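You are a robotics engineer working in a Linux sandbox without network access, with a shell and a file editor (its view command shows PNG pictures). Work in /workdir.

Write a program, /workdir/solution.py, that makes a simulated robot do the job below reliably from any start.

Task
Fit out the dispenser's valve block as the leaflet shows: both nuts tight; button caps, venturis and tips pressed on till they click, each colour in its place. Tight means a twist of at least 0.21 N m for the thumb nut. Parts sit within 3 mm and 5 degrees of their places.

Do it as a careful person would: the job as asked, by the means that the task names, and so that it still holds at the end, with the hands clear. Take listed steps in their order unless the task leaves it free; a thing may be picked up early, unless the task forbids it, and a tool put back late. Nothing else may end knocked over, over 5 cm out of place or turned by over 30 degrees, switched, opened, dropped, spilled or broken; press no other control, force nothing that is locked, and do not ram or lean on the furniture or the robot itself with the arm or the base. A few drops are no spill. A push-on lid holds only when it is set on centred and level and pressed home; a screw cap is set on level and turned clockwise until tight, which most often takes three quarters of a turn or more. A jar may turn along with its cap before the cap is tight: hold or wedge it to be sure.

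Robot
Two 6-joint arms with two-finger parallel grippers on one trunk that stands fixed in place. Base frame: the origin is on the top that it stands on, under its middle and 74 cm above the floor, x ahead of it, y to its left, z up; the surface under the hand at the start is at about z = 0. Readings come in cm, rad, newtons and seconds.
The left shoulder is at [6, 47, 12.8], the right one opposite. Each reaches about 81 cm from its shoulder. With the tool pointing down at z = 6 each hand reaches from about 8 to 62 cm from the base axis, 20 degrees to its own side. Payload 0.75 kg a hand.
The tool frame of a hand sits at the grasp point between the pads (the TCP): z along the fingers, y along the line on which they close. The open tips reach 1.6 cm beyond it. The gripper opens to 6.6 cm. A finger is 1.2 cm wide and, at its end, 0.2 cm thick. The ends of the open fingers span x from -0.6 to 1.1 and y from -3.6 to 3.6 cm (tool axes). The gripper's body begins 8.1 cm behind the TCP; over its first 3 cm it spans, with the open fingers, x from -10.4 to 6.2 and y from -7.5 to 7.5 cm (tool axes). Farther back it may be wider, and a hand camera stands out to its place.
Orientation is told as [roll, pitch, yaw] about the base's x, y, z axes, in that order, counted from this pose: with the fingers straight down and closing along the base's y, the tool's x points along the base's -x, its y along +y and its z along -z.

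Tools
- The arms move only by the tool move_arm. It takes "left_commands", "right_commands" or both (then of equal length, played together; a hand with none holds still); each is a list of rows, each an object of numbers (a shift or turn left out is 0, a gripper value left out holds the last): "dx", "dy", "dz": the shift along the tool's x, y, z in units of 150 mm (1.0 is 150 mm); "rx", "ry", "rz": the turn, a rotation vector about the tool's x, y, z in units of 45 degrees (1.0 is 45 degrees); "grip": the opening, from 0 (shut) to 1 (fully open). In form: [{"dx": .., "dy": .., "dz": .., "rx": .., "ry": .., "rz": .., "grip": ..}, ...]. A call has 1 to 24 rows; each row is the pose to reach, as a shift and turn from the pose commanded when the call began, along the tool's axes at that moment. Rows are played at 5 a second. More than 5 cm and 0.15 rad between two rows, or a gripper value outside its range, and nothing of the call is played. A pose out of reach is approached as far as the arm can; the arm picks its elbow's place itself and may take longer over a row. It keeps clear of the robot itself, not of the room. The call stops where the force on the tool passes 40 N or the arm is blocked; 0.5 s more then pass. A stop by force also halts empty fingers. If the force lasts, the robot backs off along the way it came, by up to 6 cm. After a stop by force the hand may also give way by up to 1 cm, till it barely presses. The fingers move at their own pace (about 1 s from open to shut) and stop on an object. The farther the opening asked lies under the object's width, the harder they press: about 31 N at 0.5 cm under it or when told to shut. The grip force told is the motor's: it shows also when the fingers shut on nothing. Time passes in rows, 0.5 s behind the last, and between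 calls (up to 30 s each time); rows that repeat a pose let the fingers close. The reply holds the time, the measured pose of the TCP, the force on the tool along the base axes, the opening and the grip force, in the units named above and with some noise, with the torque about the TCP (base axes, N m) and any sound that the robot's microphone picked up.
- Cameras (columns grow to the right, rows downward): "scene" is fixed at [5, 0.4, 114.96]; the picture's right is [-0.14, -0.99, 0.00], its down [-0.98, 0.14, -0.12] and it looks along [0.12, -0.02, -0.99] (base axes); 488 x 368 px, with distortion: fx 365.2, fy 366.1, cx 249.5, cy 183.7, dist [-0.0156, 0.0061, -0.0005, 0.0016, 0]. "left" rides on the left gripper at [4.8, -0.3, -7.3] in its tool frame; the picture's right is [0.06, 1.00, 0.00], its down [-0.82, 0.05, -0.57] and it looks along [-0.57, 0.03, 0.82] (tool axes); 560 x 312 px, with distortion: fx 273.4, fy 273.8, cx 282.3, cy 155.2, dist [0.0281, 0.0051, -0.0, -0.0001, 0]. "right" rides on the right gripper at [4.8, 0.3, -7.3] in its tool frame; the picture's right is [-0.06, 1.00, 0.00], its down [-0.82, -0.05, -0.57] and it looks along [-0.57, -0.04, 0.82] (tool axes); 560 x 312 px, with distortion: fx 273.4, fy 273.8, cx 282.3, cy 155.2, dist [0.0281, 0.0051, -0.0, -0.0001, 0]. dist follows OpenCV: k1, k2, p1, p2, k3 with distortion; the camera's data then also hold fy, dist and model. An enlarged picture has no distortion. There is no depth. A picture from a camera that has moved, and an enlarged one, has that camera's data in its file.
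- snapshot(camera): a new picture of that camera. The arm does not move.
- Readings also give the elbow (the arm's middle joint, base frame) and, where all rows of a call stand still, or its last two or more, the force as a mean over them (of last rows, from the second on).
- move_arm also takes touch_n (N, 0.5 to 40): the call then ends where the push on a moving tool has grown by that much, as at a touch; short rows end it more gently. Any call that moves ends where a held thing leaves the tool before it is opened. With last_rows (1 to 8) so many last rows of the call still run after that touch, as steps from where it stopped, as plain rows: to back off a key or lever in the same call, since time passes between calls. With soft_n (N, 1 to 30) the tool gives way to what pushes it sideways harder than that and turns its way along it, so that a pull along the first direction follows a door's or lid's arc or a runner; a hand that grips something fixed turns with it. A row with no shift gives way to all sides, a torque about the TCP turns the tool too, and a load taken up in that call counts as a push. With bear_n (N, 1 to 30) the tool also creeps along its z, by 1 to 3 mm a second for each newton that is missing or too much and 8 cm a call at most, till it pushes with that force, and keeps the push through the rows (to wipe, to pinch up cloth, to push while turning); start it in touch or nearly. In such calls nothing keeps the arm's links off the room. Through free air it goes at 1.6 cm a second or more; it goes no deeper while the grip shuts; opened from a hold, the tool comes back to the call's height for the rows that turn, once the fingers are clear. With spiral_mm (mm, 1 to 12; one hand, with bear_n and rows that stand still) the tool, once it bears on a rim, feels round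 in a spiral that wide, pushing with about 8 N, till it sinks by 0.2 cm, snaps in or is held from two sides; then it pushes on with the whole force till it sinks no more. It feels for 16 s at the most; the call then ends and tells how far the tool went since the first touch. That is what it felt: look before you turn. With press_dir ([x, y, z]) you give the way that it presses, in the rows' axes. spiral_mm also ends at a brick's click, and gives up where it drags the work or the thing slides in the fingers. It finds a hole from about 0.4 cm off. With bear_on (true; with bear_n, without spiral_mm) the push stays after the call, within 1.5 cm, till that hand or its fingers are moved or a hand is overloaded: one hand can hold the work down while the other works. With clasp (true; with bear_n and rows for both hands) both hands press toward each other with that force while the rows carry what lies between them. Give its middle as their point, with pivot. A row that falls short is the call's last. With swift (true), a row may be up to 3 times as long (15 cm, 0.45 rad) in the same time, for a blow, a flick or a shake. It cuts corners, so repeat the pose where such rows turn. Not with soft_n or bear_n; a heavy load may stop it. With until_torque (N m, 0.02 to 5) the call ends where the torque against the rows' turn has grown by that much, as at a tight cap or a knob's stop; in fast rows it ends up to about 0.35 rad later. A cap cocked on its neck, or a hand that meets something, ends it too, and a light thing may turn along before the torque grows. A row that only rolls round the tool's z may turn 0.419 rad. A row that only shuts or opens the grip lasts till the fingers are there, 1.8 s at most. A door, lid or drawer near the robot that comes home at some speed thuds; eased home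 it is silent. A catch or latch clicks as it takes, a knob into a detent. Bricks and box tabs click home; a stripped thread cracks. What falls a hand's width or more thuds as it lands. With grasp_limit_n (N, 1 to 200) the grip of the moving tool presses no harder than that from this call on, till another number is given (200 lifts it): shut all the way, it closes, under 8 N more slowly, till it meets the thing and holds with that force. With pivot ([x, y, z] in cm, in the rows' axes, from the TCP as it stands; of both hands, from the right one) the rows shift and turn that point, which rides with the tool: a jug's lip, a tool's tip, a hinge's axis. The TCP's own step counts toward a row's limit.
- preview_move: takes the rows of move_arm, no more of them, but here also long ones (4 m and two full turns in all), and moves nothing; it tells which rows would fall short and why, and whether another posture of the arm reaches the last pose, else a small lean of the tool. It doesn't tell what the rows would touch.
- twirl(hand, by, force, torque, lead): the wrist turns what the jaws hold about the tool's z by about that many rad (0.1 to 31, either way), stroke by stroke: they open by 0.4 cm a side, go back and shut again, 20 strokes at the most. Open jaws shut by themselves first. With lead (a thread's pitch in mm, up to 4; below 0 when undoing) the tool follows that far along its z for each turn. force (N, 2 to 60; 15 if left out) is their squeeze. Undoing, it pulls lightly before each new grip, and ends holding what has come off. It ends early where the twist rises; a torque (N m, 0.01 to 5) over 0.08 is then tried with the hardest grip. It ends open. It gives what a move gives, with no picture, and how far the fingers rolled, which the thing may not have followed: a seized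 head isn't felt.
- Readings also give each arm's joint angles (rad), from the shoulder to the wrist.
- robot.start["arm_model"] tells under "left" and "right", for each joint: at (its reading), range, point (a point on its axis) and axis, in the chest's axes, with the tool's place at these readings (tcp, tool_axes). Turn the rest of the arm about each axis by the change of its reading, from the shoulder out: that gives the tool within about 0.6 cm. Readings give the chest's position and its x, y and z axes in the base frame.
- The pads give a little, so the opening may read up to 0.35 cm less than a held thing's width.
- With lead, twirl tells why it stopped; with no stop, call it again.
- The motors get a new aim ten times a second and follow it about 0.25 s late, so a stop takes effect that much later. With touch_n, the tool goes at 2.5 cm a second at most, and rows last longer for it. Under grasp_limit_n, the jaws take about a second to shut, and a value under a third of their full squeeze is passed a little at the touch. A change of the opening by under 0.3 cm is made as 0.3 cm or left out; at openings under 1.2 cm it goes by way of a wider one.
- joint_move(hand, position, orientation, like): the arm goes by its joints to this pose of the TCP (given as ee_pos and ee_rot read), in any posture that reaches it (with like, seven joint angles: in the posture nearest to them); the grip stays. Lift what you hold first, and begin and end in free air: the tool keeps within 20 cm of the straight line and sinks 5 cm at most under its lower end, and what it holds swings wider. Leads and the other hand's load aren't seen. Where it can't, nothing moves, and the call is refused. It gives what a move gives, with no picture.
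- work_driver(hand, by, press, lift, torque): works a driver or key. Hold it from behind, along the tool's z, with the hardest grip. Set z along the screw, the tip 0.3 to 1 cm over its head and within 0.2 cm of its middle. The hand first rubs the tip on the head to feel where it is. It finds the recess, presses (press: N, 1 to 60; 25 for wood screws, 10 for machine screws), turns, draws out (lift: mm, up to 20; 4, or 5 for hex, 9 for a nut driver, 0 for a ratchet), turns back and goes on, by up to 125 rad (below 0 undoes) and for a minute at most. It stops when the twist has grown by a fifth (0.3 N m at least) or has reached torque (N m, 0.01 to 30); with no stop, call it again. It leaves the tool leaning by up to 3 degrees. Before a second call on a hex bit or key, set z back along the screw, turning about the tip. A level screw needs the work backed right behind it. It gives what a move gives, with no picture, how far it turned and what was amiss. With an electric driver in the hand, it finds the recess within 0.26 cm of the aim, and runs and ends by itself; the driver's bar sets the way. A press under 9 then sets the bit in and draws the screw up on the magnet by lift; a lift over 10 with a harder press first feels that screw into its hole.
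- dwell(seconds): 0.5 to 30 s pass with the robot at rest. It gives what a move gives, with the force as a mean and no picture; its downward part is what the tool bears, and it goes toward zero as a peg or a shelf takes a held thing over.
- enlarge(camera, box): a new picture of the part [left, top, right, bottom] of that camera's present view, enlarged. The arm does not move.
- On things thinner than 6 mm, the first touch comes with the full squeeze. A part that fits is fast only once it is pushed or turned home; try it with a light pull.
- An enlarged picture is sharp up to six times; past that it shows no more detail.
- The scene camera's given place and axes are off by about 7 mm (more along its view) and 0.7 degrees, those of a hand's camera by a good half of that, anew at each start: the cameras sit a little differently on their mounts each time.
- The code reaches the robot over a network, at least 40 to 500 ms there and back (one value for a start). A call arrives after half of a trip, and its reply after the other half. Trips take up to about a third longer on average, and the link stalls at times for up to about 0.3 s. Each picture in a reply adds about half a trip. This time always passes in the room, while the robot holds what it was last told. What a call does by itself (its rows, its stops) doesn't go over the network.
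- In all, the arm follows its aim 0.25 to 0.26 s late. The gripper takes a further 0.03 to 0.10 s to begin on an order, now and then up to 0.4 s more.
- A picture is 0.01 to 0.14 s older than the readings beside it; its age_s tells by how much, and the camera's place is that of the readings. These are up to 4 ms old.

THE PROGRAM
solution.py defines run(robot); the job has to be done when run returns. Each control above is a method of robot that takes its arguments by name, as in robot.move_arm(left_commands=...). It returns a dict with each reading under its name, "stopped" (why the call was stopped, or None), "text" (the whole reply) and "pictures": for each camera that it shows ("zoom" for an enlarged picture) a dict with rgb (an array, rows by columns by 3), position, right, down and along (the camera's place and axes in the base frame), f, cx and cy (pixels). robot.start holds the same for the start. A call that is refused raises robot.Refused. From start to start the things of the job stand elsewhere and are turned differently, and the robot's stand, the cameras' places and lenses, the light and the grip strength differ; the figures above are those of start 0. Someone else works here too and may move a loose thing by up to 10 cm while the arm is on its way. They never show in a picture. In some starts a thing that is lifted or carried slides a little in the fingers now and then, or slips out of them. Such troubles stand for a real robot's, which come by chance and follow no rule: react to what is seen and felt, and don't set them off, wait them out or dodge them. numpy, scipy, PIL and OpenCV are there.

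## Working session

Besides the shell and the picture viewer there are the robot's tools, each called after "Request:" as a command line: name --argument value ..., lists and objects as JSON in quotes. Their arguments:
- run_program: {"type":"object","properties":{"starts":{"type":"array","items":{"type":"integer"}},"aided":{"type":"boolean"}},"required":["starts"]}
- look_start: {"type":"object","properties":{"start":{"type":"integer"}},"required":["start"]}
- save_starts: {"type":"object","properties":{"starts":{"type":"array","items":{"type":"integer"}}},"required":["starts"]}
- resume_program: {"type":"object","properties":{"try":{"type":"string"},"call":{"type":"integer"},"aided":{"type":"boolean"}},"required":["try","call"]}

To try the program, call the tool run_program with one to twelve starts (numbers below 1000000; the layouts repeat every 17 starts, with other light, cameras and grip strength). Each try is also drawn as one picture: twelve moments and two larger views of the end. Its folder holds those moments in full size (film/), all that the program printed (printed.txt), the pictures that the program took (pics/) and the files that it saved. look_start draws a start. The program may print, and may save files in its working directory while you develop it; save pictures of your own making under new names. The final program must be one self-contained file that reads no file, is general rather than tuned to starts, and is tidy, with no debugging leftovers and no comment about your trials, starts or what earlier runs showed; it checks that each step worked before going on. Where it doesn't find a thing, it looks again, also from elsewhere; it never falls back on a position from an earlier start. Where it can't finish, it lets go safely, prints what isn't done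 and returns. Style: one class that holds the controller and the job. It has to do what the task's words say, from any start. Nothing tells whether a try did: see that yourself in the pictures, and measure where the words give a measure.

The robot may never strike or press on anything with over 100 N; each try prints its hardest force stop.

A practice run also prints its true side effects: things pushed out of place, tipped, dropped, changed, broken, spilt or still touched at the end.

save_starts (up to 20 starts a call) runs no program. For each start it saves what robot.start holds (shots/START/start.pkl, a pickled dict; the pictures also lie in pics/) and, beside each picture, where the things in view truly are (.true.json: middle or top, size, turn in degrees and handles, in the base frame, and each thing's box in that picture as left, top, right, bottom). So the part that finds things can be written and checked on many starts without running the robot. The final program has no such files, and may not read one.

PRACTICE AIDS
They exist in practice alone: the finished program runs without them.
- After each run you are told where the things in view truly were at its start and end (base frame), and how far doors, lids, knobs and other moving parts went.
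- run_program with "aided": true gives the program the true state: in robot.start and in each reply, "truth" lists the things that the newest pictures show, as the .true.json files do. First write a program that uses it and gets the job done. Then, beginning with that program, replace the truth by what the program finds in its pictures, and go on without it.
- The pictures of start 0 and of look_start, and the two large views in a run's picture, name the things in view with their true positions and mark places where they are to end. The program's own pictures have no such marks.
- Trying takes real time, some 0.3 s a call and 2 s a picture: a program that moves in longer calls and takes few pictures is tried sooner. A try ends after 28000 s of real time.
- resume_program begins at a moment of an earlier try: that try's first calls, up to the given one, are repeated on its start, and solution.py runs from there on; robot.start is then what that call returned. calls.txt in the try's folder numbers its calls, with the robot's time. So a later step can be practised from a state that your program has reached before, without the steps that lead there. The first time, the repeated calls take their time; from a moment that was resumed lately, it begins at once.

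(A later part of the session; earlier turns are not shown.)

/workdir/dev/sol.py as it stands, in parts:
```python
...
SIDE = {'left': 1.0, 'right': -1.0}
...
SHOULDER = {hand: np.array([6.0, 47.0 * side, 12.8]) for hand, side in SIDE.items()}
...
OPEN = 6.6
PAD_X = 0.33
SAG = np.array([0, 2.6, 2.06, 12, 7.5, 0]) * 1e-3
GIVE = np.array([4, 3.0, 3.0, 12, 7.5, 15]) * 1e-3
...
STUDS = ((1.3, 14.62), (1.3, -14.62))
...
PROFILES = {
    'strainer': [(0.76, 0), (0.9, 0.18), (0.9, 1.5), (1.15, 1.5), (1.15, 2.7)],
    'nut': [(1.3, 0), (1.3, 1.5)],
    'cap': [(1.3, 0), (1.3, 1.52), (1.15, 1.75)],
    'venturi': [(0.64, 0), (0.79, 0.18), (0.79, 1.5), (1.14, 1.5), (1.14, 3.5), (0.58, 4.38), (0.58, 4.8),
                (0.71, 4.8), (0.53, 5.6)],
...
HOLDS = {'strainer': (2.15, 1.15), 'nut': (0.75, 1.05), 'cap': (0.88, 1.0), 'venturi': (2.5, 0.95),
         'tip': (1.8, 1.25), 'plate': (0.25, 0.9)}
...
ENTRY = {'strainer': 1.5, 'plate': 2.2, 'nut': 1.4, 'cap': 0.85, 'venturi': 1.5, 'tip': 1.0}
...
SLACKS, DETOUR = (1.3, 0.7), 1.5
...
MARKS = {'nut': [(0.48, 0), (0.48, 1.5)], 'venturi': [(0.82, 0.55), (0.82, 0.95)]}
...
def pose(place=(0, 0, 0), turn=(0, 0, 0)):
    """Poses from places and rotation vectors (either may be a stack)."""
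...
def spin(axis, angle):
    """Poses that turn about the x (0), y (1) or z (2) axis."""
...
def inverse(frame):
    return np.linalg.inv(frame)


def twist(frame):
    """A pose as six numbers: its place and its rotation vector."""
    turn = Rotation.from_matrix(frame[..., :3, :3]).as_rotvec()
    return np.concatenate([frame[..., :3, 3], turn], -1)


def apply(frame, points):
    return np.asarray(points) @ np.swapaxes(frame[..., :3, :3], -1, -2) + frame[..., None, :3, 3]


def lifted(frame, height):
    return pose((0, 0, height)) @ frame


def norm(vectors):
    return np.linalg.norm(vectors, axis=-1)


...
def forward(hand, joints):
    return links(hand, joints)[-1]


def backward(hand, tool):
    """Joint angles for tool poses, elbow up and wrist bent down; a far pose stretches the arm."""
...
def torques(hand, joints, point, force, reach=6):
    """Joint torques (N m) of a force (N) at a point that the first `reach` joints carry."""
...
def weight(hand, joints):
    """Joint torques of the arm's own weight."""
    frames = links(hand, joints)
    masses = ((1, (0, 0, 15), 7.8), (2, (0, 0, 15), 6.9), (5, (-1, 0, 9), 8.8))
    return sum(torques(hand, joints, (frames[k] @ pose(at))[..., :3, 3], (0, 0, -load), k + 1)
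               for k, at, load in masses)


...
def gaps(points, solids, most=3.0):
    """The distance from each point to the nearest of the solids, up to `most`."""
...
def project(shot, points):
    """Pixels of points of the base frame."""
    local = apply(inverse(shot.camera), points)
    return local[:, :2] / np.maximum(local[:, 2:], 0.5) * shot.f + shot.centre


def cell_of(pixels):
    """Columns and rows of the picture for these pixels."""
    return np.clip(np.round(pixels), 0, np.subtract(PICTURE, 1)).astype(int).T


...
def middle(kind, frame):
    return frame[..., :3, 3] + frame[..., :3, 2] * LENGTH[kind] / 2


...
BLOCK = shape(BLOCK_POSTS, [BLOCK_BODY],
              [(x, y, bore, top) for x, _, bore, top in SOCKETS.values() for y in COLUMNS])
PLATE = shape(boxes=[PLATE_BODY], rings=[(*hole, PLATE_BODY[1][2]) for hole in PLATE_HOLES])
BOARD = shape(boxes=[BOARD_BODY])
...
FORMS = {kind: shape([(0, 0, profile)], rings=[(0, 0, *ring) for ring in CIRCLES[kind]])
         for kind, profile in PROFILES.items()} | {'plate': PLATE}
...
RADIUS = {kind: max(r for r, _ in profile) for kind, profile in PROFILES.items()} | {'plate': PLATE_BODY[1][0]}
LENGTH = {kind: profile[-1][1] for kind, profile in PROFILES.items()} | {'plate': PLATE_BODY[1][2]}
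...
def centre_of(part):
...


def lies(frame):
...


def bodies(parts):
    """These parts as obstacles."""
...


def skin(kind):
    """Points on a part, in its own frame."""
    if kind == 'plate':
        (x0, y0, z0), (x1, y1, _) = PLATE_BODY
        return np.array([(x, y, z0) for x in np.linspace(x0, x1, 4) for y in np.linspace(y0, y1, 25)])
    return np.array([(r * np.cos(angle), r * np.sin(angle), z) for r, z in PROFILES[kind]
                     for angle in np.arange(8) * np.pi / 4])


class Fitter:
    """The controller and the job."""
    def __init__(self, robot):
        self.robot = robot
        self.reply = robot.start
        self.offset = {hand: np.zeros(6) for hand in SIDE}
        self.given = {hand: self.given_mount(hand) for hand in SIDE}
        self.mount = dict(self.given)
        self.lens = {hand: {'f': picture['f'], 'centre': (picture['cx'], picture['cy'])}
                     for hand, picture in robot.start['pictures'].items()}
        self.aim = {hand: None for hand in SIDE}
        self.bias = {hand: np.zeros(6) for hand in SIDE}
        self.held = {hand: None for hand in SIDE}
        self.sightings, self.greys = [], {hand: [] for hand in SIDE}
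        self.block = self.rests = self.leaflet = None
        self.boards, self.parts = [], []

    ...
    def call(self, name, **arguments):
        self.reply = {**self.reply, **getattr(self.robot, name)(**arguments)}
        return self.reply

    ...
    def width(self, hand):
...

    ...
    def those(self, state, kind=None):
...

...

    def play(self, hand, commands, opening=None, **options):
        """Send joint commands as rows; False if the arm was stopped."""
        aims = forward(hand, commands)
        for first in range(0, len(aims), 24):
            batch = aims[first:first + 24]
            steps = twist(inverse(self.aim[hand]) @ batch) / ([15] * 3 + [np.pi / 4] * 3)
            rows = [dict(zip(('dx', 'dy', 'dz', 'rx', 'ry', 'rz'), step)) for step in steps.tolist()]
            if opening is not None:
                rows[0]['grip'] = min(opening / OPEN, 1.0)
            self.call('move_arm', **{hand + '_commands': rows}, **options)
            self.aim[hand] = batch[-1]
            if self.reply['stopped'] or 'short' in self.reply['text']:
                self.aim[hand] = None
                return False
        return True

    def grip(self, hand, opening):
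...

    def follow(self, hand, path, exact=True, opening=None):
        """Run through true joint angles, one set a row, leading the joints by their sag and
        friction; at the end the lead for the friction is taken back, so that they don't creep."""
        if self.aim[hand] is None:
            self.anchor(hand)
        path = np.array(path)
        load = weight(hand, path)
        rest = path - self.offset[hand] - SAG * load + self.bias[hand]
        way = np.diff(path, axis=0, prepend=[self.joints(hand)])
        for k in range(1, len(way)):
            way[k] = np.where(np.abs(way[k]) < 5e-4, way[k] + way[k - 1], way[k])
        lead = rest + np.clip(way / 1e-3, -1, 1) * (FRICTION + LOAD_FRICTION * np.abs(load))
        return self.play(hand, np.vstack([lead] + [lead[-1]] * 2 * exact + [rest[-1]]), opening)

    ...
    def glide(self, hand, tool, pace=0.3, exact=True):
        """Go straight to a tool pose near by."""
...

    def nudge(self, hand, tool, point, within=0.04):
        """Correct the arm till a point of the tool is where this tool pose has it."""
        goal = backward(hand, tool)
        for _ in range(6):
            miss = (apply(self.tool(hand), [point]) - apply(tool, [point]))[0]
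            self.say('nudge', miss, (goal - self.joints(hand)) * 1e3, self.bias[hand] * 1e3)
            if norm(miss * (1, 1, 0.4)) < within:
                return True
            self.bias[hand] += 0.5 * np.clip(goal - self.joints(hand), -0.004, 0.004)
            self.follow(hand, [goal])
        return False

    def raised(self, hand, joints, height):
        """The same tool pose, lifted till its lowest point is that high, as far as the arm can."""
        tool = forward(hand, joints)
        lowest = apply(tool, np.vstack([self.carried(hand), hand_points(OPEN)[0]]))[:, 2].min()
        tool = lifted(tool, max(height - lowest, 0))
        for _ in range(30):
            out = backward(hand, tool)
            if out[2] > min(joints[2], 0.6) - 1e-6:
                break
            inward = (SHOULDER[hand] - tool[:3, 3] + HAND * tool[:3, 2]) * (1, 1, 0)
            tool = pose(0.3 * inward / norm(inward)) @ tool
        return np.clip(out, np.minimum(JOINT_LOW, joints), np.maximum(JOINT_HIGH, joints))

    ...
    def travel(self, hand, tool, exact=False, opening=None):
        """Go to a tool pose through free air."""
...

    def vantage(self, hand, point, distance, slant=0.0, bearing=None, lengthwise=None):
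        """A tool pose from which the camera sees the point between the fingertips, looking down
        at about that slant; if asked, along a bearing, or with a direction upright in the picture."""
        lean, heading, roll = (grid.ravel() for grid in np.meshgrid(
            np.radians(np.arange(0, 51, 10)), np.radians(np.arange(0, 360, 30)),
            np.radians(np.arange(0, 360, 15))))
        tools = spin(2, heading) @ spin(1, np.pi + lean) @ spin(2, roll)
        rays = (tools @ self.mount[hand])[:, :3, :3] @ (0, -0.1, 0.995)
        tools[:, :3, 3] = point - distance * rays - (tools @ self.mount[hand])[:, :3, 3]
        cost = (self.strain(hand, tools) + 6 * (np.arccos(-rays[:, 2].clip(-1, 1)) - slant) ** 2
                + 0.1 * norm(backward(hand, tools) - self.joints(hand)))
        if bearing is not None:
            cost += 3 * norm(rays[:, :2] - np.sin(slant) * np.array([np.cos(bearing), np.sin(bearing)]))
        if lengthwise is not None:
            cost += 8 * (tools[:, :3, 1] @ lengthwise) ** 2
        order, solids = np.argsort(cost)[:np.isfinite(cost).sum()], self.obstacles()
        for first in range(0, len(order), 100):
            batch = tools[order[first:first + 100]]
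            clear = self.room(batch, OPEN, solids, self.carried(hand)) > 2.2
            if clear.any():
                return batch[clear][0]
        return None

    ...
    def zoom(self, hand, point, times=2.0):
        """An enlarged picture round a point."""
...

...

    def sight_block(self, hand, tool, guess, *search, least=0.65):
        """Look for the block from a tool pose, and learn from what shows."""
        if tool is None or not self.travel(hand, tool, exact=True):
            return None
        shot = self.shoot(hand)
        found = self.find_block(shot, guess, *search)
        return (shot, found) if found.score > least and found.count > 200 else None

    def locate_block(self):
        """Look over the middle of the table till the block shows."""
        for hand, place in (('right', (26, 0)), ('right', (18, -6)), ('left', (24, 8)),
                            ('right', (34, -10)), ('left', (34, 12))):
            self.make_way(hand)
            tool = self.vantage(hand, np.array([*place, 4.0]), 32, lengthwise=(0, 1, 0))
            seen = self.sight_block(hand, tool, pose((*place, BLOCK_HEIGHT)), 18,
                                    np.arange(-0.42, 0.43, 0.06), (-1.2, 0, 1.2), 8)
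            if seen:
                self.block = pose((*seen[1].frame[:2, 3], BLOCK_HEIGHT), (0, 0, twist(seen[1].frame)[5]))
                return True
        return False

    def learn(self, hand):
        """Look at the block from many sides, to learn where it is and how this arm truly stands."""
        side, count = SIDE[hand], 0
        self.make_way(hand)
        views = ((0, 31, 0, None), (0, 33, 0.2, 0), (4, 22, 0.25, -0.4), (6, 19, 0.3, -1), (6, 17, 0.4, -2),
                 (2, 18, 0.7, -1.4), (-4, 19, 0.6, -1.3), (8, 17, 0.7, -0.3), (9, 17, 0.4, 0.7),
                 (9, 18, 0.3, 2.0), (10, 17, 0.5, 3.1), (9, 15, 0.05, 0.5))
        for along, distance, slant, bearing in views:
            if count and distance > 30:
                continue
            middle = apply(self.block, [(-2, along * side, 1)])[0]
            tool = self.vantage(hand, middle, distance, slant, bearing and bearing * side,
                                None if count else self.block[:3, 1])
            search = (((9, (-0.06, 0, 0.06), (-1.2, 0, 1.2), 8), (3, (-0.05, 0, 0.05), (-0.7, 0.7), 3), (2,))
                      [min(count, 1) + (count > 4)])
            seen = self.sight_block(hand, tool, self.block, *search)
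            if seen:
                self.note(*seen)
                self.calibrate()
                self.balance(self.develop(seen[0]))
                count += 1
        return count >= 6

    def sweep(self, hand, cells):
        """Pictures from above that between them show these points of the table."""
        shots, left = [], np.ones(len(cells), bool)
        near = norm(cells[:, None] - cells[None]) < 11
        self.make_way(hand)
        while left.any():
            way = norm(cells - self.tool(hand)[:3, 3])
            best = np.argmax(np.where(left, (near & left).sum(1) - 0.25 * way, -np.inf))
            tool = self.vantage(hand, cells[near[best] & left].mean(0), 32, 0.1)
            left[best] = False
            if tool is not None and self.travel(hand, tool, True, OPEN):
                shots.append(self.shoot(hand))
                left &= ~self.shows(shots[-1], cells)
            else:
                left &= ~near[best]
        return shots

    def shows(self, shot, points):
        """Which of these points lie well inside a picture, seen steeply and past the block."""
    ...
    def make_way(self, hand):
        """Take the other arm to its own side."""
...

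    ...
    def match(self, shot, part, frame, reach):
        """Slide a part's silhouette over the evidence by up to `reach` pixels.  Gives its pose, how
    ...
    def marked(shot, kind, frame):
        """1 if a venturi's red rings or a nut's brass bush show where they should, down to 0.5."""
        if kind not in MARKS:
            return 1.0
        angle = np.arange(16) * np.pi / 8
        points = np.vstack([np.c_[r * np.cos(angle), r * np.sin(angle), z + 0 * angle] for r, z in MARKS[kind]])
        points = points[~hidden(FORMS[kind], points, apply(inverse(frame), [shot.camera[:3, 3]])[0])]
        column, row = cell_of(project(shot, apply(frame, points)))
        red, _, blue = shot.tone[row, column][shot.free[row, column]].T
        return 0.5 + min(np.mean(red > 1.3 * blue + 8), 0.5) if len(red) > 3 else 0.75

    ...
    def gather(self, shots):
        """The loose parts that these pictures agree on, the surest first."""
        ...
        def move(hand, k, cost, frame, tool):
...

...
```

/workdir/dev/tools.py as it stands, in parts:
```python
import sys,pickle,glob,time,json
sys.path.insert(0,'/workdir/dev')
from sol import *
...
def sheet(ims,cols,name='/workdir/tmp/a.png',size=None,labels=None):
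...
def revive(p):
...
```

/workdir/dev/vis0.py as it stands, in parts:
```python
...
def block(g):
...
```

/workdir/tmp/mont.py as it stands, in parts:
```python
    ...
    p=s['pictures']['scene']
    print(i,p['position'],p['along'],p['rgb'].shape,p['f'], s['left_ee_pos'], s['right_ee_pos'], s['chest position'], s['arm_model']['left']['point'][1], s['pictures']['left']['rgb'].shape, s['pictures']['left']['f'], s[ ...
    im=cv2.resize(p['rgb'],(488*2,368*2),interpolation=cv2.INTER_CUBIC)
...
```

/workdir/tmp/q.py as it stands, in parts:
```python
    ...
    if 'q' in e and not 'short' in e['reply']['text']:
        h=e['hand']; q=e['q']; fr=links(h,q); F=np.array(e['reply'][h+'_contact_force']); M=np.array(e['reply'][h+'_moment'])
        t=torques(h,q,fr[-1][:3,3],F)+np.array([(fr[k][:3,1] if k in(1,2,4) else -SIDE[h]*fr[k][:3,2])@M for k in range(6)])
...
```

View /workdir/tmp/a.png

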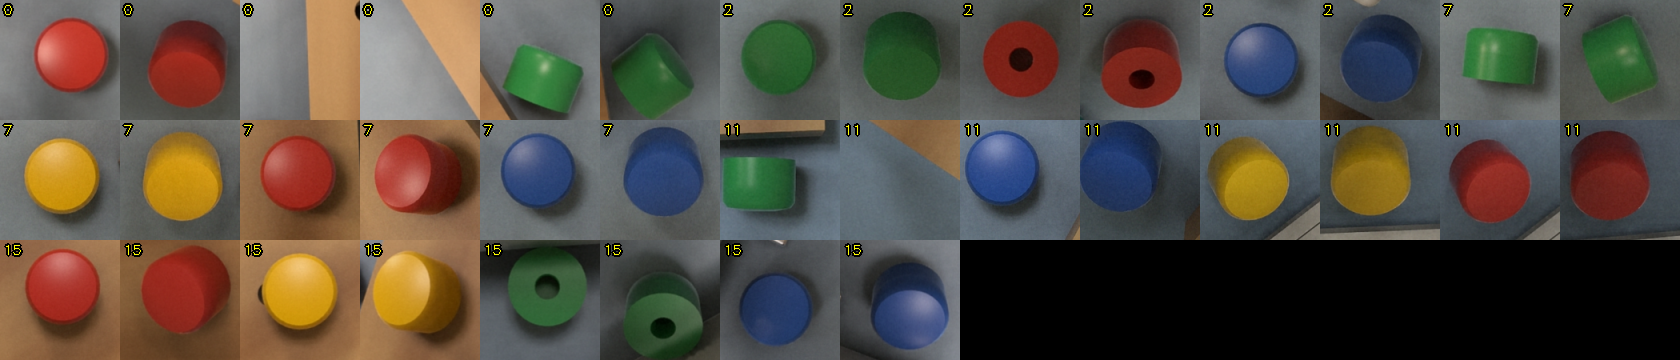

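```bash
cd /workdir && cat > dev/parts/45_close.py <<'E'
    # ---------------------------------------------------------------- looking closely

    def occluders(self, without=None):
        """The shapes that may hide something, each with its pose."""
        parts = [part for part in self.those('seated') + self.those('loose') if part is not without]
        return ([(BLOCK, self.block)] + [(BOARD, frame) for frame in self.boards]
                + [(FORMS[part.kind], part.frame) for part in parts])

    def close_ups(self, hand, part, frame):
        """A whole picture and, of a small part, an enlarged one."""
        shots = [self.shoot(hand)]
        return shots if part.kind == 'plate' else shots + [self.zoom(hand, middle(part.kind, frame), 1.7)]

    def settle(self, shots, part, frame):
        """Refine the pose of a part that rests on something."""
        return self.fit(shots, FORMS[part.kind], frame, (0.5, 0.5, 0.06, 0.01, 0.01, 0.2),
                        pose(middle(part.kind, frame)), (8, 6, 4, 3, 2, 1.5), self.occluders(part))

    @staticmethod
    def wrong_way_round(shot, frame):
        """Whether the end of a cap that faces the camera belies its pose: only one end has a bore."""
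        eye = apply(inverse(frame), [shot.camera[:3, 3]])[0]
        end = LENGTH['cap'] * (eye[2] > 0)
        if abs(eye[2] - end) < 0.35 * norm(eye - (0, 0, end)):
            return False
        tones = [np.median(shot.tone[tuple(cell_of(project(shot, apply(frame, circle(r, end))))[::-1])].max(1))
                 for r in (0.22, 0.7)]
        return (tones[0] < 0.8 * tones[1]) == (end > 0)

    def identify(self, shots, part):
        """Refine the pose of a loose part, whichever way round it is; False if it doesn't show there."""
        turns = [0.0, 0.13, -0.13] if lies(part.frame) else [0.0]
        if lies(part.frame) or part.kind == 'plate':
            turns += [turn + np.pi for turn in turns]
        about = pose(centre_of(part))
        fits = [self.settle(shots, part, about @ spin(2, turn) @ inverse(about) @ part.frame) for turn in turns]
        found = max(fits, key=lambda found: found.score * self.marked(shots[0], part.kind, found.frame))
        if found.score < 0.55:
            return False
        part.frame = found.frame
        if part.kind == 'cap' and self.wrong_way_round(shots[-1], part.frame):
            turned = part.frame @ pose((0, 0, LENGTH['cap']), (np.pi, 0, 0))
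            part.frame = self.settle(shots, part, turned).frame
        return True

    def revise(self, shots):
        """Bring what is known of the small loose parts into line with new pictures."""
        for part in self.those('loose'):
            votes = [self.match(shot, part, part.frame, int(0.5 * shot.f / shot.camera[2, 3]))[1:]
                     for shot in shots if part.kind != 'plate' and self.shows(shot, [centre_of(part)])[0]]
            part.agreement = max((agreement for agreement, shown in votes if shown > 0.7), default=None)
            if part.agreement is not None and part.agreement < 0.35:
                part.state = 'gone'
        for new in self.gather(shots):
            rivals = [part for part in self.those('loose')
                      if gaps(centre_of(new), bodies([part])) < 0.6 * RADIUS[new.kind]]
            if all(part.agreement is not None and part.agreement < new.merit - 0.05 for part in rivals):
                for part in rivals:
                    part.state = 'gone'
                self.parts.append(new)

    def examine(self, part):
        """Look at a loose part and its neighbours from near by; False if it isn't as it was thought."""
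        point, axis = centre_of(part), part.frame[:3, 2]
        if part.kind == 'plate':
            views = [(27, 0.1, None, part.frame[:3, 0])]
        elif part.kind == 'cap' and lies(part.frame):
            views = [(13, 0.8, np.arctan2(way[1], way[0])) for way in (axis, -axis)]
        else:
            views = [(14, 0.25)]
        for hand in sorted(SIDE, key=lambda hand: norm(point - SHOULDER[hand])):
            options = [option for option in (self.vantage(hand, point, *view) for view in views) if option]
            if options:
                self.make_way(hand)
                self.travel(hand, min(options, key=lambda option: option.cost).tool, True, OPEN)
                shots = self.close_ups(hand, part, part.frame)
                self.revise(shots[:1])
                for near in self.those('loose'):
                    if norm(centre_of(near) - point) < (8 if near.kind != 'plate' else 1):
                        meant = near.kind == part.kind and norm(centre_of(near) - point) < 1.5
                        if meant or not near.examined and near.kind != 'cap':
                            near.examined = self.identify(shots, near) and meant
                return
        part.state = 'gone'

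    def look_in_hand(self, hand):
        """See how the held part sits between the fingers; the pictures, or None if it doesn't show."""
        part = self.held[hand]
        shots = self.close_ups(hand, part, self.tool(hand) @ part.in_hand)
        tool, best = shots[0].tool, None
        pads = tool @ pose((PAD_X, 0, HOLDS[part.kind][1]))
        for turn in (0, 0.25, -0.25, 0.5, -0.5):
            frame = pads @ spin(1, turn) @ inverse(pads) @ tool @ part.in_hand
            found = self.fit(shots, FORMS[part.kind], frame, (0.3, 0.1, 0.3, 0.02, 0.15, 0.02), pads,
                             (12, 8, 6, 4, 3, 2, 1.5))
            best = found if best is None or found.score > best.score + 0.03 else best
            if best.score > 0.78:
                break
        if best.score < 0.45:
            return None
        part.in_hand = inverse(tool) @ best.frame
        return shots

    def block_here(self, shot):
        """The block's pose as this picture shows it."""
        part = self.held[shot.hand]
        others = self.occluders()[1:] + ([(FORMS[part.kind], shot.tool @ part.in_hand)] if part else [])
        found = self.fit([shot], BLOCK, self.block, (0.2, 0.2, 0.1, 0.004, 0.004, 0.004), pose(shot.tool[:3, 3]),
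                         (6, 4, 3, 2, 1.5, 1), others)
        return found.frame if found.score > 0.45 else self.block

E
cat > dev/parts/60_hands.py <<'E'
    # ---------------------------------------------------------------- handling

    def holds_it(self, hand, span):
        return abs(self.width(hand) - span + 0.1) < 0.35

    def take(self, part, move):
        """Pick a part up; False if it isn't in the hand afterwards."""
        hand = move.hand
        self.make_way(hand)
        part.examined = False
        if not self.travel(hand, lifted(move.take, 2.5), True, move.opening):
            return False
        seen = self.settle(self.close_ups(hand, part, part.frame), part, part.frame)
        if seen.score < 0.5 or norm(middle(part.kind, seen.frame) - centre_of(part)) > 0.5:
            return False
        tool = seen.frame @ inverse(part.frame) @ move.take
        part.frame = seen.frame
        if not self.glide(hand, tool):
            return False
        self.nudge(hand, tool, [(0, 0, 1)], 0.1)
        self.grip(hand, 0)
        if not self.holds_it(hand, move.span):
            self.grip(hand, move.opening)
            self.glide(hand, lifted(tool, 2.5), 0.6, False)
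            return False
        part.state, part.in_hand, self.held[hand] = 'held', inverse(self.tool(hand)) @ part.frame, part
        self.glide(hand, lifted(tool, 2.5), 0.6, False)
        return True

    @staticmethod
    def aligned(part, tool, goal):
        """The tool pose next to this one that puts the held part on its goal."""
        if part.kind == 'plate':
            return goal @ inverse(part.in_hand)
        now = tool @ part.in_hand
        turn = Rotation.align_vectors([goal[:3, 2]], [now[:3, 2]])[0].as_rotvec()
        return pose(goal[:3, 3], turn) @ pose(-now[:3, 3]) @ tool

    def let_go(self, hand, opening, state):
        """Take the push off the held part, open the fingers and lift them clear."""
        part, self.held[hand] = self.held[hand], None
        self.follow(hand, [self.joints(hand)], False)
        part.state, part.frame = state, self.tool(hand) @ part.in_hand
        self.grip(hand, opening)
        self.glide(hand, lifted(self.tool(hand), 3.0), 0.4)

    def put_down(self, part, move):
        """Set the held part on the table, and look whether it stays so."""
        hand = move.hand
        self.travel(hand, lifted(move.put, 1.2), True)
        self.look_in_hand(hand)
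        tool = self.aligned(part, move.put, move.goal)
        self.glide(hand, lifted(tool, 0.4))
        self.glide(hand, lifted(tool, -0.15), 0.1)
        self.let_go(hand, move.span + SLACKS[0], 'loose')
        seen = self.settle(self.close_ups(hand, part, move.goal), part, self.rested(part, move.goal))
        part.frame, part.examined = seen.frame, seen.score > 0.6

    @staticmethod
    def rested(part, goal):
        return pose((centre_of(part) - middle(part.kind, goal)) * (1, 1, 0)) @ goal

    def line_up(self, part, move, shift):
        """Bring the held part just over its seat; the tool pose that would seat it."""
        hand, above = move.hand, ENTRY[part.kind] + 0.3
        for _ in range(3):
            shots = self.look_in_hand(hand)
            if shots is None:
                return None
            goal = pose(shift) @ self.block_here(shots[0]) @ inverse(self.block) @ move.goal
            tool = self.aligned(part, move.put, goal)
            points = apply(part.in_hand, [(0, y, 0) for _, y in STUDS] if part.kind == 'plate' else [(0, 0, 0)])
            if self.miss(hand, lifted(tool, above), points) < 0.07:
                break
            self.glide(hand, lifted(tool, above))
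            self.nudge(hand, lifted(tool, above), points, 0.05)
        return tool

    def height(self, hand, tool):
        """How far the held part is above where this tool pose would have it."""
        return ((self.tool(hand) - tool) @ self.held[hand].in_hand)[2, 3]

    def push(self, hand, tool, force):
        """From a tool pose, press the held part down, softly as the joints are."""
        joints = backward(hand, tool)
        point = (tool @ self.held[hand].in_hand)[:3, 3]
        command = self.at_rest(hand, joints) + GIVE * torques(hand, joints, point, (0, 0, -force))
        return self.play(hand, [command] * 3)

E
python - <<'E'
def sub(path,a,b):
    t=open(path).read(); assert t.count(a)==1,(path,a,t.count(a))
    open(path,'w').write(t.replace(a,b))
m='dev/parts/20_motion.py'; t=open(m).read()
a=t.index('    def nudge('); b=t.index('    def raised(')
t=t[:a]+'''    def miss(self, hand, tool, points):
        """How far these points of the tool are from where a tool pose has them; height counts less."""
        return norm((apply(self.tool(hand), points) - apply(tool, points)) * (1, 1, 0.25)).max()

    def nudge(self, hand, tool, points, within):
        """Correct the arm till these points of the tool are where a tool pose has them."""
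        goal = backward(hand, tool)
        for _ in range(6):
            if self.miss(hand, tool, points) < within:
                break
            self.bias[hand] += 0.25 * np.clip(goal - self.joints(hand), -0.004, 0.004)
            self.follow(hand, [goal])

'''+t[b:]
open(m,'w').write(t)
sub(m,'''    def follow(self''','''    def at_rest(self, hand, joints):
        """The commands under which the joints hang at these true angles."""
        return joints - self.offset[hand] - SAG * weight(hand, joints) + self.bias[hand]

    def follow(self''')
sub(m,'''        load = weight(hand, path)
        rest = path - self.offset[hand] - SAG * load + self.bias[hand]
''','''        load, rest = weight(hand, path), self.at_rest(hand, path)
''')
sub(m,"np.clip(way / 1e-3, -1, 1)","np.clip(way / 2.5e-3, -1, 1)")
sub(m,"                return batch[clear][0]","                return SimpleNamespace(tool=batch[clear][0], cost=cost[order[first + clear.argmax()]])")
sub(m,"""        self.reply = {**self.reply, **getattr(self.robot, name)(**arguments)}
""","""        reply = getattr(self.robot, name)(**arguments)
        self.reply = {**self.reply, **reply}
        self.snaps += 'snap' in reply.get('text', '')
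""")
sub(m,"self.boards, self.parts = [], []","self.boards, self.parts, self.snaps = [], [], 0")
s='dev/parts/30_see.py'
sub(s,"""    def sight_block(self, hand, tool, guess""","""    def sight_block(self, hand, view, guess""")
sub(s,"if tool is None or not self.travel(hand, tool, exact=True):","if view is None or not self.travel(hand, view.tool, exact=True):")
sub(s,"""            tool = self.vantage(hand, np.array([*place, 4.0]), 32, lengthwise=(0, 1, 0))
            seen = self.sight_block(hand, tool,""","""            view = self.vantage(hand, np.array([*place, 4.0]), 32, lengthwise=(0, 1, 0))
            seen = self.sight_block(hand, view,""")
sub(s,"""            middle = apply(self.block, [(-2, along * side, 1)])[0]
            tool = self.vantage(hand, middle, distance""","""            point = apply(self.block, [(-2, along * side, 1)])[0]
            view = self.vantage(hand, point, distance""")
sub(s,"seen = self.sight_block(hand, tool, self.block, *search)","seen = self.sight_block(hand, view, self.block, *search)")
sub(s,"tool = self.vantage(hand, cells[near[best] & left].mean(0), 32, 0.1)","view = self.vantage(hand, cells[near[best] & left].mean(0), 32, 0.1)")
sub(s,"if tool is not None and self.travel(hand, tool, True, OPEN):","if view and self.travel(hand, view.tool, True, OPEN):")
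g='dev/parts/10_geom.py'
sub(g,"def skin(kind):",'''def circle(radius, z, count=16):
    angle = np.arange(count) * 2 * np.pi / count
    return np.c_[radius * np.cos(angle), radius * np.sin(angle), np.full(count, z)]


def skin(kind):''')
sub(g,"""    return np.array([(r * np.cos(angle), r * np.sin(angle), z) for r, z in PROFILES[kind]
                     for angle in np.arange(8) * np.pi / 4])""","""    return np.vstack([circle(r, z, 8) for r, z in PROFILES[kind]])""")
f='dev/parts/40_find.py'
sub(f,"""        angle = np.arange(16) * np.pi / 8
        points = np.vstack([np.c_[r * np.cos(angle), r * np.sin(angle), z + 0 * angle] for r, z in MARKS[kind]])
""","""        points = np.vstack([circle(*ring) for ring in MARKS[kind]])
""")
E
python dev/build.py
cat > dev/dbg.py <<'E'
import sys,pickle,time,copy,traceback
sys.path.insert(0,'/workdir/dev')
from sol import *
np.set_printoptions(linewidth=200,suppress=True,precision=2)
def slim(sh):
    d=SimpleNamespace(**{k:v for k,v in vars(sh).items() if k in ('hand','f','width','centre','reading','truth','time','tag','tool','camera','call')})
    d.jpg=cv2.imencode('.jpg',sh.rgb[...,::-1],[cv2.IMWRITE_JPEG_QUALITY,97,cv2.IMWRITE_JPEG_SAMPLING_FACTOR,cv2.IMWRITE_JPEG_SAMPLING_FACTOR_444])[1]; return d
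def tell(p): return f"{p.kind}/{p.colour}{centre_of(p).round(1)}{'L%.0f'%np.degrees(np.arctan2(p.frame[1,2],p.frame[0,2])) if lies(p.frame) else '^v'[int(p.frame[2,2]<0)]}:{p.merit:.2f}"
def tilt(T): return round(float(np.degrees(np.arccos(np.clip(-T[2,2],-1,1)))))
class D(Fitter):
    def __init__(s,robot,state=None):
        s.log=[]; s.shots=[]; s.tag=''; s.t0=time.time(); s.calls=0; s.out=open('log.txt','w'); s.last=None
        if state is None: Fitter.__init__(s,robot)
        else:
            Fitter.__init__(s,SimpleNamespace(start=pickle.load(open('/workdir/shots/0/start.pkl','rb'))))
            s.__dict__.update(pickle.load(open(state,'rb')) if isinstance(state,str) else state); s.robot=robot; s.reply={**s.reply,**robot.start}
    def say(s,*a): print(f"[{s.calls} {s.reply['time']:.0f}]",*a,file=s.out,flush=True)
    def call(s,name,**k):
        s.calls+=1
        r=Fitter.call(s,name,**k)
        if name not in('enlarge','preview_move'):
            s.log.append(dict(call=s.calls,name=name,tag=s.tag,args={a:b for a,b in k.items() if 'commands' not in a},reply={a:b for a,b in r.items() if a not in('pictures','truth','arm_model')}))
            L=[l for l in r['text'].splitlines() if not l.startswith(('left_','right_','chest','time')) and 'joints allow' not in l]
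            if r.get('stopped') or L: s.say('TEXT',name,r.get('stopped'),' / '.join(L)[:400])
        return r
    def state(s): return {k:v for k,v in vars(s).items() if k not in('robot','log','shots','t0','out')}
    def checkpoint(s,name=None):
        d=s.state(); d['reply']={k:v for k,v in d['reply'].items() if k!='pictures'}
        pickle.dump(d,open(f'cp{s.calls}.pkl','wb')); s.say('checkpoint',name or '','real',round(time.time()-s.t0))
    def play(s,hand,c,*a,**k):
        q0=s.joints(hand)-s.offset[hand]
        ok=Fitter.play(s,hand,c,*a,**k); s.log[-1].update(hand=hand,commands=np.array(c),q0=q0,q=s.joints(hand)-s.offset[hand])
        return ok
    def shoot(s,hand,*a,**k):
        sh=Fitter.shoot(s,hand,*a,**k); sh.truth=s.reply.get('truth'); sh.time=s.reply['time']; sh.tag=s.tag; sh.call=s.calls
        s.shots.append(slim(sh)); return sh
    def dump(s,name='D.pkl'):
        pickle.dump(SimpleNamespace(**{k:v for k,v in vars(s).items() if k not in('robot','out')}),open(name,'wb'))
    def fit(s,*a,**k):
        s.last=Fitter.fit(s,*a,**k); s.scores=getattr(s,'scores',[])[-12:]+[round(float(s.last.score),2)]; return s.last
    def survey(s,*a):
        s.tag='survey'; r=Fitter.survey(s,*a); s.say('SURVEY',len(s.boards),s.leaflet is not None,' '.join(map(tell,s.those('loose')))); return r
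    def learn(s,h):
        s.tag='cal'; r=Fitter.learn(s,h); s.say('learn',h,r,len(s.sightings),s.offset[h]*57.3,twist(s.block)); return r
    def revise(s,shots):
        old=s.those('loose'); Fitter.revise(s,shots); new=s.those('loose')
        s.say('revise','-',[tell(p) for p in old if p.state!='loose'],'+',[tell(p) for p in new if not any(p is q for q in old)])
    def identify(s,shots,p):
        s.scores=[]; c=centre_of(p); r=Fitter.identify(s,shots,p); s.say(' identify',r,tell(p),centre_of(p)-c,s.scores); return r
    def examine(s,p):
        s.tag='examine '+p.kind; s.say('EXAMINE',tell(p)); return Fitter.examine(s,p)
    def plan(s,p,*a,**k):
        t=time.process_time(); m=Fitter.plan(s,p,*a,**k)
        s.say('PLAN',tell(p),*([m.hand,round(m.cost,1),tilt(m.take),tilt(m.put),'open',round(m.opening,1),m.goal[:3,3],m.goal[:3,2]] if m else ['NONE']),f'{time.process_time()-t:.1f}s'); return m
    def take(s,p,m):
        s.tag='take '+p.kind; s.scores=[]; c=centre_of(p); r=Fitter.take(s,p,m); s.say('take',r,s.scores,centre_of(p)-c,'w',s.width(m.hand),s.reply[m.hand+'_gripper_force'],s.reply[m.hand+'_contact_force']); s.tag='carry '+p.kind; return r
    def put_down(s,p,m):
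        r=Fitter.put_down(s,p,m); s.say('put',p.examined,s.scores[-1:],centre_of(p)-middle(p.kind,m.goal)); return r
    def look_in_hand(s,h):
        p=s.held[h]; old=p.in_hand; s.scores=[]; r=Fitter.look_in_hand(s,h)
        s.say(' in hand',s.scores,middle(p.kind,p.in_hand)-middle(p.kind,old),twist(p.in_hand@inverse(old))[3:]*57,'w',s.width(h)); return r
    def block_here(s,sh):
        b=Fitter.block_here(s,sh); d=b@inverse(s.block); s.say(' block',s.scores[-1],s.last.count,(d@sh.tool-sh.tool)[:3,3],twist(d)[3:]*57); return b
    def nudge(s,h,T,P,w):
        n=s.calls; m=s.miss(h,T,P); Fitter.nudge(s,h,T,P,w); s.say(f' nudge {m:.2f}->{s.miss(h,T,P):.2f} in',s.calls-n,s.bias[h]*1e3)
    def push(s,h,T,F):
        r=Fitter.push(s,h,T,F); s.say(f' push {F}',((s.tool(h)-T)@s.held[h].in_hand)[:3,3] if s.held[h] else None,s.reply[h+'_contact_force'],s.width(h)); return r
    def let_go(s,h,*a):
        f=s.reply[h+'_contact_force']; p=s.held[h]; Fitter.let_go(s,h,*a); s.say(' let go',f,p.frame[:3,3],p.frame[:3,2]*57)
E
cat >> dev/tools.py <<'E'
_load=load
def load(p):
    d=_load(p)
    for sh in getattr(d,'shots',[]):
        if hasattr(sh,'jpg'): sh.rgb=np.ascontiguousarray(cv2.imdecode(sh.jpg,1)[...,::-1])
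    return d
def show(p,lo,hi,cols=4,size=(420,234),every=1):
    s=revive(p+'/D.pkl') if isinstance(p,str) else p
    S=[sh for sh in s.shots if lo<=sh.call<=hi][::every]; sheet([sh.rgb for sh in S],cols,size=size,labels=[f'{sh.call} {sh.tag}' for sh in S])
if __name__=='__main__': show(sys.argv[1],*map(int,sys.argv[2:4]),every=int(sys.argv[4]) if sys.argv[4:] else 1)
E
cat > solution.py <<'E'
import sys
sys.path.insert(0,'/workdir/dev')
from dbg import *
class X(D):
    def pick(s,kind,col,seat,near=None):
        for n in range(8):
            C=[p for p in s.those('loose',kind) if p.colour==col]
            p=max(C,key=lambda p:p.merit+p.examined) if near is None else min(C,key=lambda p:norm(centre_of(p)[:2]-near))
            near=centre_of(p)[:2]
            if not p.examined: s.examine(p); continue
            m=s.plan(p,seat)
            if m is None: return None,None
            if not s.take(p,m): continue
            if m.goal is seat: return p,m
            s.put_down(p,m); near=centre_of(p)[:2]
        return None,None
def run(robot):
    s=X(robot)
    try:
        s.locate_block(); s.learn('right'); s.learn('left'); s.survey(); s.checkpoint('survey')
        seat=s.seat('plate',0); p,m=s.pick('plate','dark',seat); h=m.hand
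        s.travel(h,lifted(m.put,3),True); s.checkpoint('plate over')
        T=s.line_up(p,m,(0,0,0))
        for z in (1.8,1.2,0.6,0):
            s.glide(h,lifted(T,z),0.12); s.say('z',z,twist(inverse(T@p.in_hand)@s.tool(h)@p.in_hand)*(1,1,1,57,57,57),s.reply[h+'_contact_force'])
        s.push(h,T,5); s.look_in_hand(h); s.let_go(h,OPEN,'seated'); f=s.fit([s.shoot(h)],PLATE,seat,(.2,.2,.5,.03,.03,.03)); s.say('plate',f.score,twist(inverse(seat)@f.frame)); p.frame=seat
        s.checkpoint('plate')
        seat=s.seat('nut',1); p,m=s.pick('nut','black',seat); h=m.hand
        s.travel(h,lifted(m.put,2),True); T=s.line_up(p,m,(0,0,0)); s.checkpoint('nut over')
        for z in (1.3,1.0,0.7):
            s.glide(h,lifted(T,z),0.12); s.say('z',z,twist(inverse(T@p.in_hand)@s.tool(h)@p.in_hand)*(1,1,1,57,57,57),s.reply[h+'_contact_force'])
        s.look_in_hand(h)
    except Exception: s.say(traceback.format_exc())
    finally: s.dump()
E
```

```text
(no output)
```

Request:
run_program --starts '[0]' --aided true

```text
start 0: the program ran to its end; ended at 226 s after 110 calls; force stops 0; side effects: none; picture: runs/017_start0/film.png
truly, at the start (base frame, cm): inlet strainer middle [12.5, 28.2, 1.4], turned -7.0 degrees; inlet strainer middle [45.1, 23.9, 1.4], turned -120.0 degrees; inlet strainer middle [18.3, 11.8, 1.4], turned -115.0 degrees; inlet strainer middle [23.0, 33.2, 1.4], turned 42.0 degrees; retaining plate middle [45.8, -5.1, 1.8], turned -91.0 degrees; venturi middle [38.1, 40.4, 1.2], turned 161.0 degrees; metering tip middle [25.1, -54.0, 0.8], turned -155.0 degrees; button cap middle [29.2, -43.4, 2.7], turned 95.0 degrees; venturi middle [35.3, 13.9, 1.2], turned 70.0 degrees; metering tip middle [39.7, -25.1, 0.8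], turned -40.0 degrees; button cap middle [33.6, -27.2, 1.3], turned 36.0 degrees; venturi middle [52.6, 19.2, 1.2], turned -79.0 degrees; metering tip middle [23.8, -27.8, 0.8], turned -49.0 degrees; button cap middle [29.2, -52.3, 0.9], turned 156.0 degrees; venturi middle [60.8, 25.3, 1.2], turned 63.0 degrees; metering tip middle [26.3, -46.9, 0.8], turned -122.0 degrees
truly, at the end (base frame, cm): inlet strainer middle [12.5, 28.2, 1.4], turned -7.0 degrees; inlet strainer middle [45.1, 23.9, 1.4], turned -120.0 degrees; inlet strainer middle [18.3, 11.8, 1.4], turned -115.0 degrees; inlet strainer middle [23.0, 33.2, 1.4], turned 42.0 degrees; retaining plate middle [45.8, -5.1, 1.8], turned -91.0 degrees; venturi middle [38.1, 40.4, 1.2], turned 161.0 degrees; metering tip middle [25.1, -54.0, 0.8], turned -155.0 degrees; button cap middle [29.2, -43.4, 2.7], turned 95.0 degrees; venturi middle [35.3, 13.9, 1.2], turned 70.0 degrees; metering tip middle [39.7, -25.1, 0.8], turned -40.0 degrees; button cap middle [33.6, -27.2, 1.3], turned 36.0 degrees; venturi middle [52.6, 19.2, 1.2], turned -79.0 degrees; metering tip middle [23.8, -27.8, 0.8], turned -49.0 degrees; button cap middle [29.2, -52.3, 0.9], turned 156.0 degrees; venturi middle [60.8, 25.3, 1.2], turned 63.0 degrees; metering tip middle [26.3, -46.9, 0.8], turned -122.0 degrees
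```

```bash
cd /workdir && cat $(ls -d runs/* | tail -1)/log.txt | cut -c1-900
```

```text
[28 50] learn right True 11 [-0.01  0.45 -0.67  0.48 -0.48 -3.08] [31.2  -6.42  3.91  0.    0.    0.  ]
[51 93] learn left True 22 [ 0.11  0.3  -0.14  0.51 -3.18 -0.14] [31.61 -6.7   3.89  0.    0.   -0.01]
[109 211] TEXT move_arm None right hand out of reach, approached as far as the arm can: row 5 (row 5: the arm would meet the robot's body; short by 1.6 cm and 0.052 rad)
[109 211] SURVEY 2 True plate/dark[46.6 -5.4  1.7]^:1.00 tip/pink[ 26.8 -47.1   0.8]L-15:0.88 cap/yellow[ 53.5 -36.6   0.9]^:0.88 cap/red[ 29.6 -52.4   0.9]^:0.86 tip/purple[ 40.2 -25.4   0.8]L-135:0.86 tip/teal[ 24.4 -27.9   0.8]L-135:0.85 nut/black[ 48.6 -29.2   0.8]^:0.84 tip/orange[ 25.4 -54.    0.8]L120:0.83 strainer/pale[46.1 23.6  1.3]^:0.82 venturi/black[61.8 25.1  1.1]L-120:0.81 venturi/black[53.5 19.   1.1]L30:0.81 cap/green[ 34.1 -27.3   1.3]L135:0.80 venturi/black[39.1 40.2  1.1]L-15:0.78 strainer/pale[13.6 28.2  1.3]^:0.77 strainer/pale[24.  33.   1.4]^:0.76 venturi/black[36.3 13.7  1.1]L-15:0.76 strainer/pale[19.3 11.8  1.4]^:0.74 nut/black[ 38.2 -15.1   0.7]^:0.72 cap/blue[ 29.9 -43.3   0.9]^:0.71 venturi/black[37.  14.7  2.9]L-15:0.63 venturi/black[ 72.6 -29.7   1.1]L120:0.56
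[109 211] checkpoint survey real 99
[109 211] EXAMINE plate/dark[46.6 -5.4  1.7]^:1.00
[110 211] Traceback (most recent call last):
  File "solution.py", line 21, in run
    seat=s.seat('plate',0); p,m=s.pick('plate','dark',seat); h=m.hand
                                ~~~~~~^^^^^^^^^^^^^^^^^^^^^
  File "solution.py", line 10, in pick
    if not p.examined: s.examine(p); continue
                       ~~~~~~~~~^^^
  File "/workdir/dev/dbg.py", line 51, in examine
    s.tag='examine '+p.kind; s.say('EXAMINE',tell(p)); return Fitter.examine(s,p)
                                                              ~~~~~~~~~~~~~~^^^^^
  File "/workdir/dev/sol.py", line 1196, in examine
    self.travel(hand, min(options, key=lambda option: option.cost).tool, True, OPEN)
    ~~~~~~~~~~~^^^^^^^^^^^^^^^^^^^^^^^^^^^^^^^^^^^^^^^^^^^^^^^^^^^^^^^^^^^^^^^^^^^^^
  File "/workdir/dev/sol.py", line 639, in travel
    self.anchor(hand)
    ~~~~~~~~~~~^^^^^^
  File "/workdir/dev/sol.py", line 525, in anchor
    self.call('joint_move', hand=hand, position=aim[:3, 3].tolist(), orientation=turn.tolist(),
    ~~~~~~~~~^^^^^^^^^^^^^^^^^^^^^^^^^^^^^^^^^^^^^^^^^^^^^^^^^^^^^^^^^^^^^^^^^^^^^^^^^^^^^^^^^^
              like=np.insert(joints, 2, 0).tolist())
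              ^^^^^^^^^^^^^^^^^^^^^^^^^^^^^^^^^^^^^^
  File "/workdir/dev/dbg.py", line 20, in call
    r=Fitter.call(s,name,**k)
  File "/workdir/dev/sol.py", line 443, in call
    reply = getattr(self.robot, name)(**arguments)
           ~~~~~~~~~~~~^^
Refused: it found no way there; nothing moved
```

```bash
cd /workdir && cat > tmp/k3.py <<'E'
import sys; sys.path.insert(0,'/workdir/dev')
from tools import *
s=revive('017_start0/D.pkl')
print(twist(s.block),[ (h,s.offset[h]*57.3,twist(inverse(s.given[h])@s.mount[h])*(1,1,1,57,57,57)) for h in SIDE])
tr={}
for sh in s.shots:
    for t in sh.truth or []: tr[t['name'],*np.round(t['centre'][:2])]=t
print({k[0] for k in tr}); print([t for k,t in tr.items() if 'block' in k[0] or 'manif' in k[0]])
o=pickle.load(open('tmp/S0.pkl','rb'))
print(twist(o.block),[ (h,o.offset[h]*57.3,twist(inverse(o.given[h])@o.mount[h])*(1,1,1,57,57,57)) for h in SIDE])
for h,r,seen,W in s.sightings:
    a=s.block@seen; b=forward(h,r+s.offset[h])@s.mount[h]; m=np.r_[(b-a)[:3,3],twist(b@inverse(a))[3:]]; print(h,m*(1,1,1,57,57,57),round(norm(W@m),1))
st=pickle.load(open('shots/0/start.pkl','rb')); print({k:v for k,v in st.items() if 'chest' in k}); print(st['arm_model']['left'])
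E
python tmp/k3.py; cat shots/0/pics/*scene.true.json | head -c 1500
```

```text
[31.607 -6.699  3.891  0.     0.    -0.008] [('left', array([ 0.107,  0.303, -0.136,  0.505, -3.185, -0.142]), array([0.105, 0.267, 1.096, 0.489, 0.714, 0.496])), ('right', array([-0.611,  0.449, -0.627,  0.496, -0.484, -3.173]), array([ 0.418,  0.002,  0.056,  0.063,  0.031, -0.14 ]))]
{'inlet strainer', 'button cap', 'venturi', 'metering tip', 'retaining plate'}
[]
[31.63  -6.696  3.905  0.     0.    -0.009] [('left', array([ 0.069,  0.31 , -0.134,  0.547, -3.167, -0.224]), array([0.088, 0.286, 1.071, 0.522, 0.709, 0.498])), ('right', array([-0.616,  0.469, -0.686,  0.45 , -0.448, -3.113]), array([ 0.425,  0.003,  0.053,  0.092,  0.034, -0.136]))]
right [-0.017  0.039  0.011 -0.112 -0.005 -0.065] 1.1
right [ 0.063 -0.001  0.012 -0.012  0.126  0.005] 0.7
right [ 0.06   0.021  0.037 -0.136  0.18   0.047] 1.6
right [-0.053 -0.055 -0.02   0.181 -0.15   0.013] 1.7
right [ 0.003  0.011 -0.026 -0.009 -0.042 -0.051] 1.1
right [-0.002  0.019  0.008 -0.042  0.006 -0.014] 0.5
right [ 0.019  0.001  0.009 -0.09   0.098  0.007] 1.1
right [-0.064  0.011 -0.015 -0.034 -0.265  0.023] 1.4
right [-0.041  0.043 -0.009 -0.114 -0.1    0.016] 1.0
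right [-0.045  0.021  0.028  0.058 -0.152 -0.113] 2.0
right [-0.004 -0.02   0.001  0.147 -0.059 -0.046] 1.5
left [-0.08  -0.046  0.013  0.073 -0.163 -0.014] 0.8
left [ 0.034 -0.03  -0.007  0.146 -0.012 -0.003] 1.5
left [ 0.028 -0.016  0.013  0.132  0.118 -0.039] 1.4
left [-0.075  0.046 -0.001 -0.283 -0.153  0.014] 2.5
left [ 0.01   0.038 -0.023 -0.143  0.065 -0.048] 1.5
left [ 0.037  0.034 -0.006  0.005  0.116 -0.007] 1.3
left [-0.063 -0.013 -0.026  0.031 -0.225  0.165] 2.2
left [-0.024 -0.073 -0.029  0.214 -0.135  0.085] 1.5
left [-0.043 -0.017 -0.027  0.046 -0.098 -0.011] 0.9
left [-0.034  0.005  0.026 -0.149 -0.178  0.095] 2.0
left [ 0.019 -0.033 -0.018 -0.104  0.02  -0.024] 2.0
{'chest position': [0.01, 0.0, 12.79], 'chest axes': [[1.0, 0.0004, 0.0], [-0.0004, 1.0, 0.0], [0.0, 0.0, 1.0]]}
{'at': [0.94248, 0.51417, 0.0, 0.75852, -0.00035, 1.88565, 0.93742], 'range': [[-3.05433, 3.05433], [-1.81514, 1.22173], [0.0, 0.0], [0.03491, 3.10669], [-3.05433, 3.05433], [-1.8326, 2.19911], [-3.05433, 3.05433]], 'point': [[6.0, 47.0, -4.8], [6.0, 47.0, 0.0], [6.0, 47.0, 0.0], [17.72, 30.87, 23.2], [28.96, 15.4, 29.07], [34.57, 7.67, 32.01], [34.48, 7.81, 21.53]], 'axis': [[0.0, 0.0, -1.0], [0.809, 0.5878, 0.0], [0.0, 0.0, 0.0], [0.809, 0.5878, 0.0], [-0.5618, 0.7733, -0.2937], [0.809, 0.5879, 0.0004], [0.0095, -0.0138, 0.9999]], 'slides': [False, False, False, False, False, False, False], 'tcp': [34.39, 7.94, 12.04], 'tool_axes': [[-1.0, 0.0041, 0.0088], [0.0042, 0.9999, 0.0137], [-0.0087, 0.0138, -0.9999]]}
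{"time_s": 0.0, "things": [{"name": "inlet strainer", "centre": [12.5, 28.2, 1.4], "size": [2.3, 2.2, 2.7], "yaw": -7.0, "tilt": 0, "foot_top_z": [0.0, 2.7], "box": [154, 216, 162, 224]}, {"name": "inlet strainer", "centre": [45.1, 23.9, 1.4], "size": [2.3, 2.2, 2.7], "yaw": -120.0, "tilt": 0, "foot_top_z": [0.0, 2.7], "box": [156, 114, 162, 121]}, {"name": "inlet strainer", "centre": [18.3, 11.8, 1.4], "size": [2.3, 2.2, 2.7], "yaw": -115.0, "tilt": 0, "foot_top_z": [0.0, 2.7], "box": [204, 191, 211, 199]}, {"name": "inlet strainer", "centre": [23.0, 33.2, 1.4], "size": [2.3, 2.2, 2.7], "yaw": 42.0, "tilt": 0, "foot_top_z": [0.0, 2.7], "box": [134, 185, 143, 193]}, {"name": "retaining plate", "centre": [45.8, -5.1, 1.8], "size": [32.4, 5.4, 0.8], "yaw": -91.0, "tilt": 0, "foot_top_z": [1.4, 2.2], "box": [211, 91, 299, 116]}, {"name": "venturi", "centre": [38.1, 40.4, 1.2], "size": [2.3, 2.3, 5.6], "yaw": 161.0, "tilt": 90, "foot_top_z": [0.0, 2.3], "box": [109, 138, 117, 155]}, {"name": "metering tip", "centre": [25.1, -54.0, 0.8], "size": [1.5, 1.5, 3.0], "yaw": -155.0, "tilt": 90, "foot_top_z": [0.0, 1.6], "box": [402, 143, 411, 150]}, {"name": "button cap", "centre": [29.2, -43.4, 2.7], "size": [2.6, 2.6, 1.8], "yaw": 95.0, "tilt": 0, "foot_top_z": [1.8, 3.6], "box": [370, 133, 379, 142]}, {"name": "venturi", "centre": [35.3, 13.9, 1.2], "size": [2.3, 2.3, 5.6], "yaw": 70.0, "tilt": 90, "foot_top_z": [-0.5, 2.8], "box": [190, 135, 199, 153]}, {"name": "metering tip", "cen
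```

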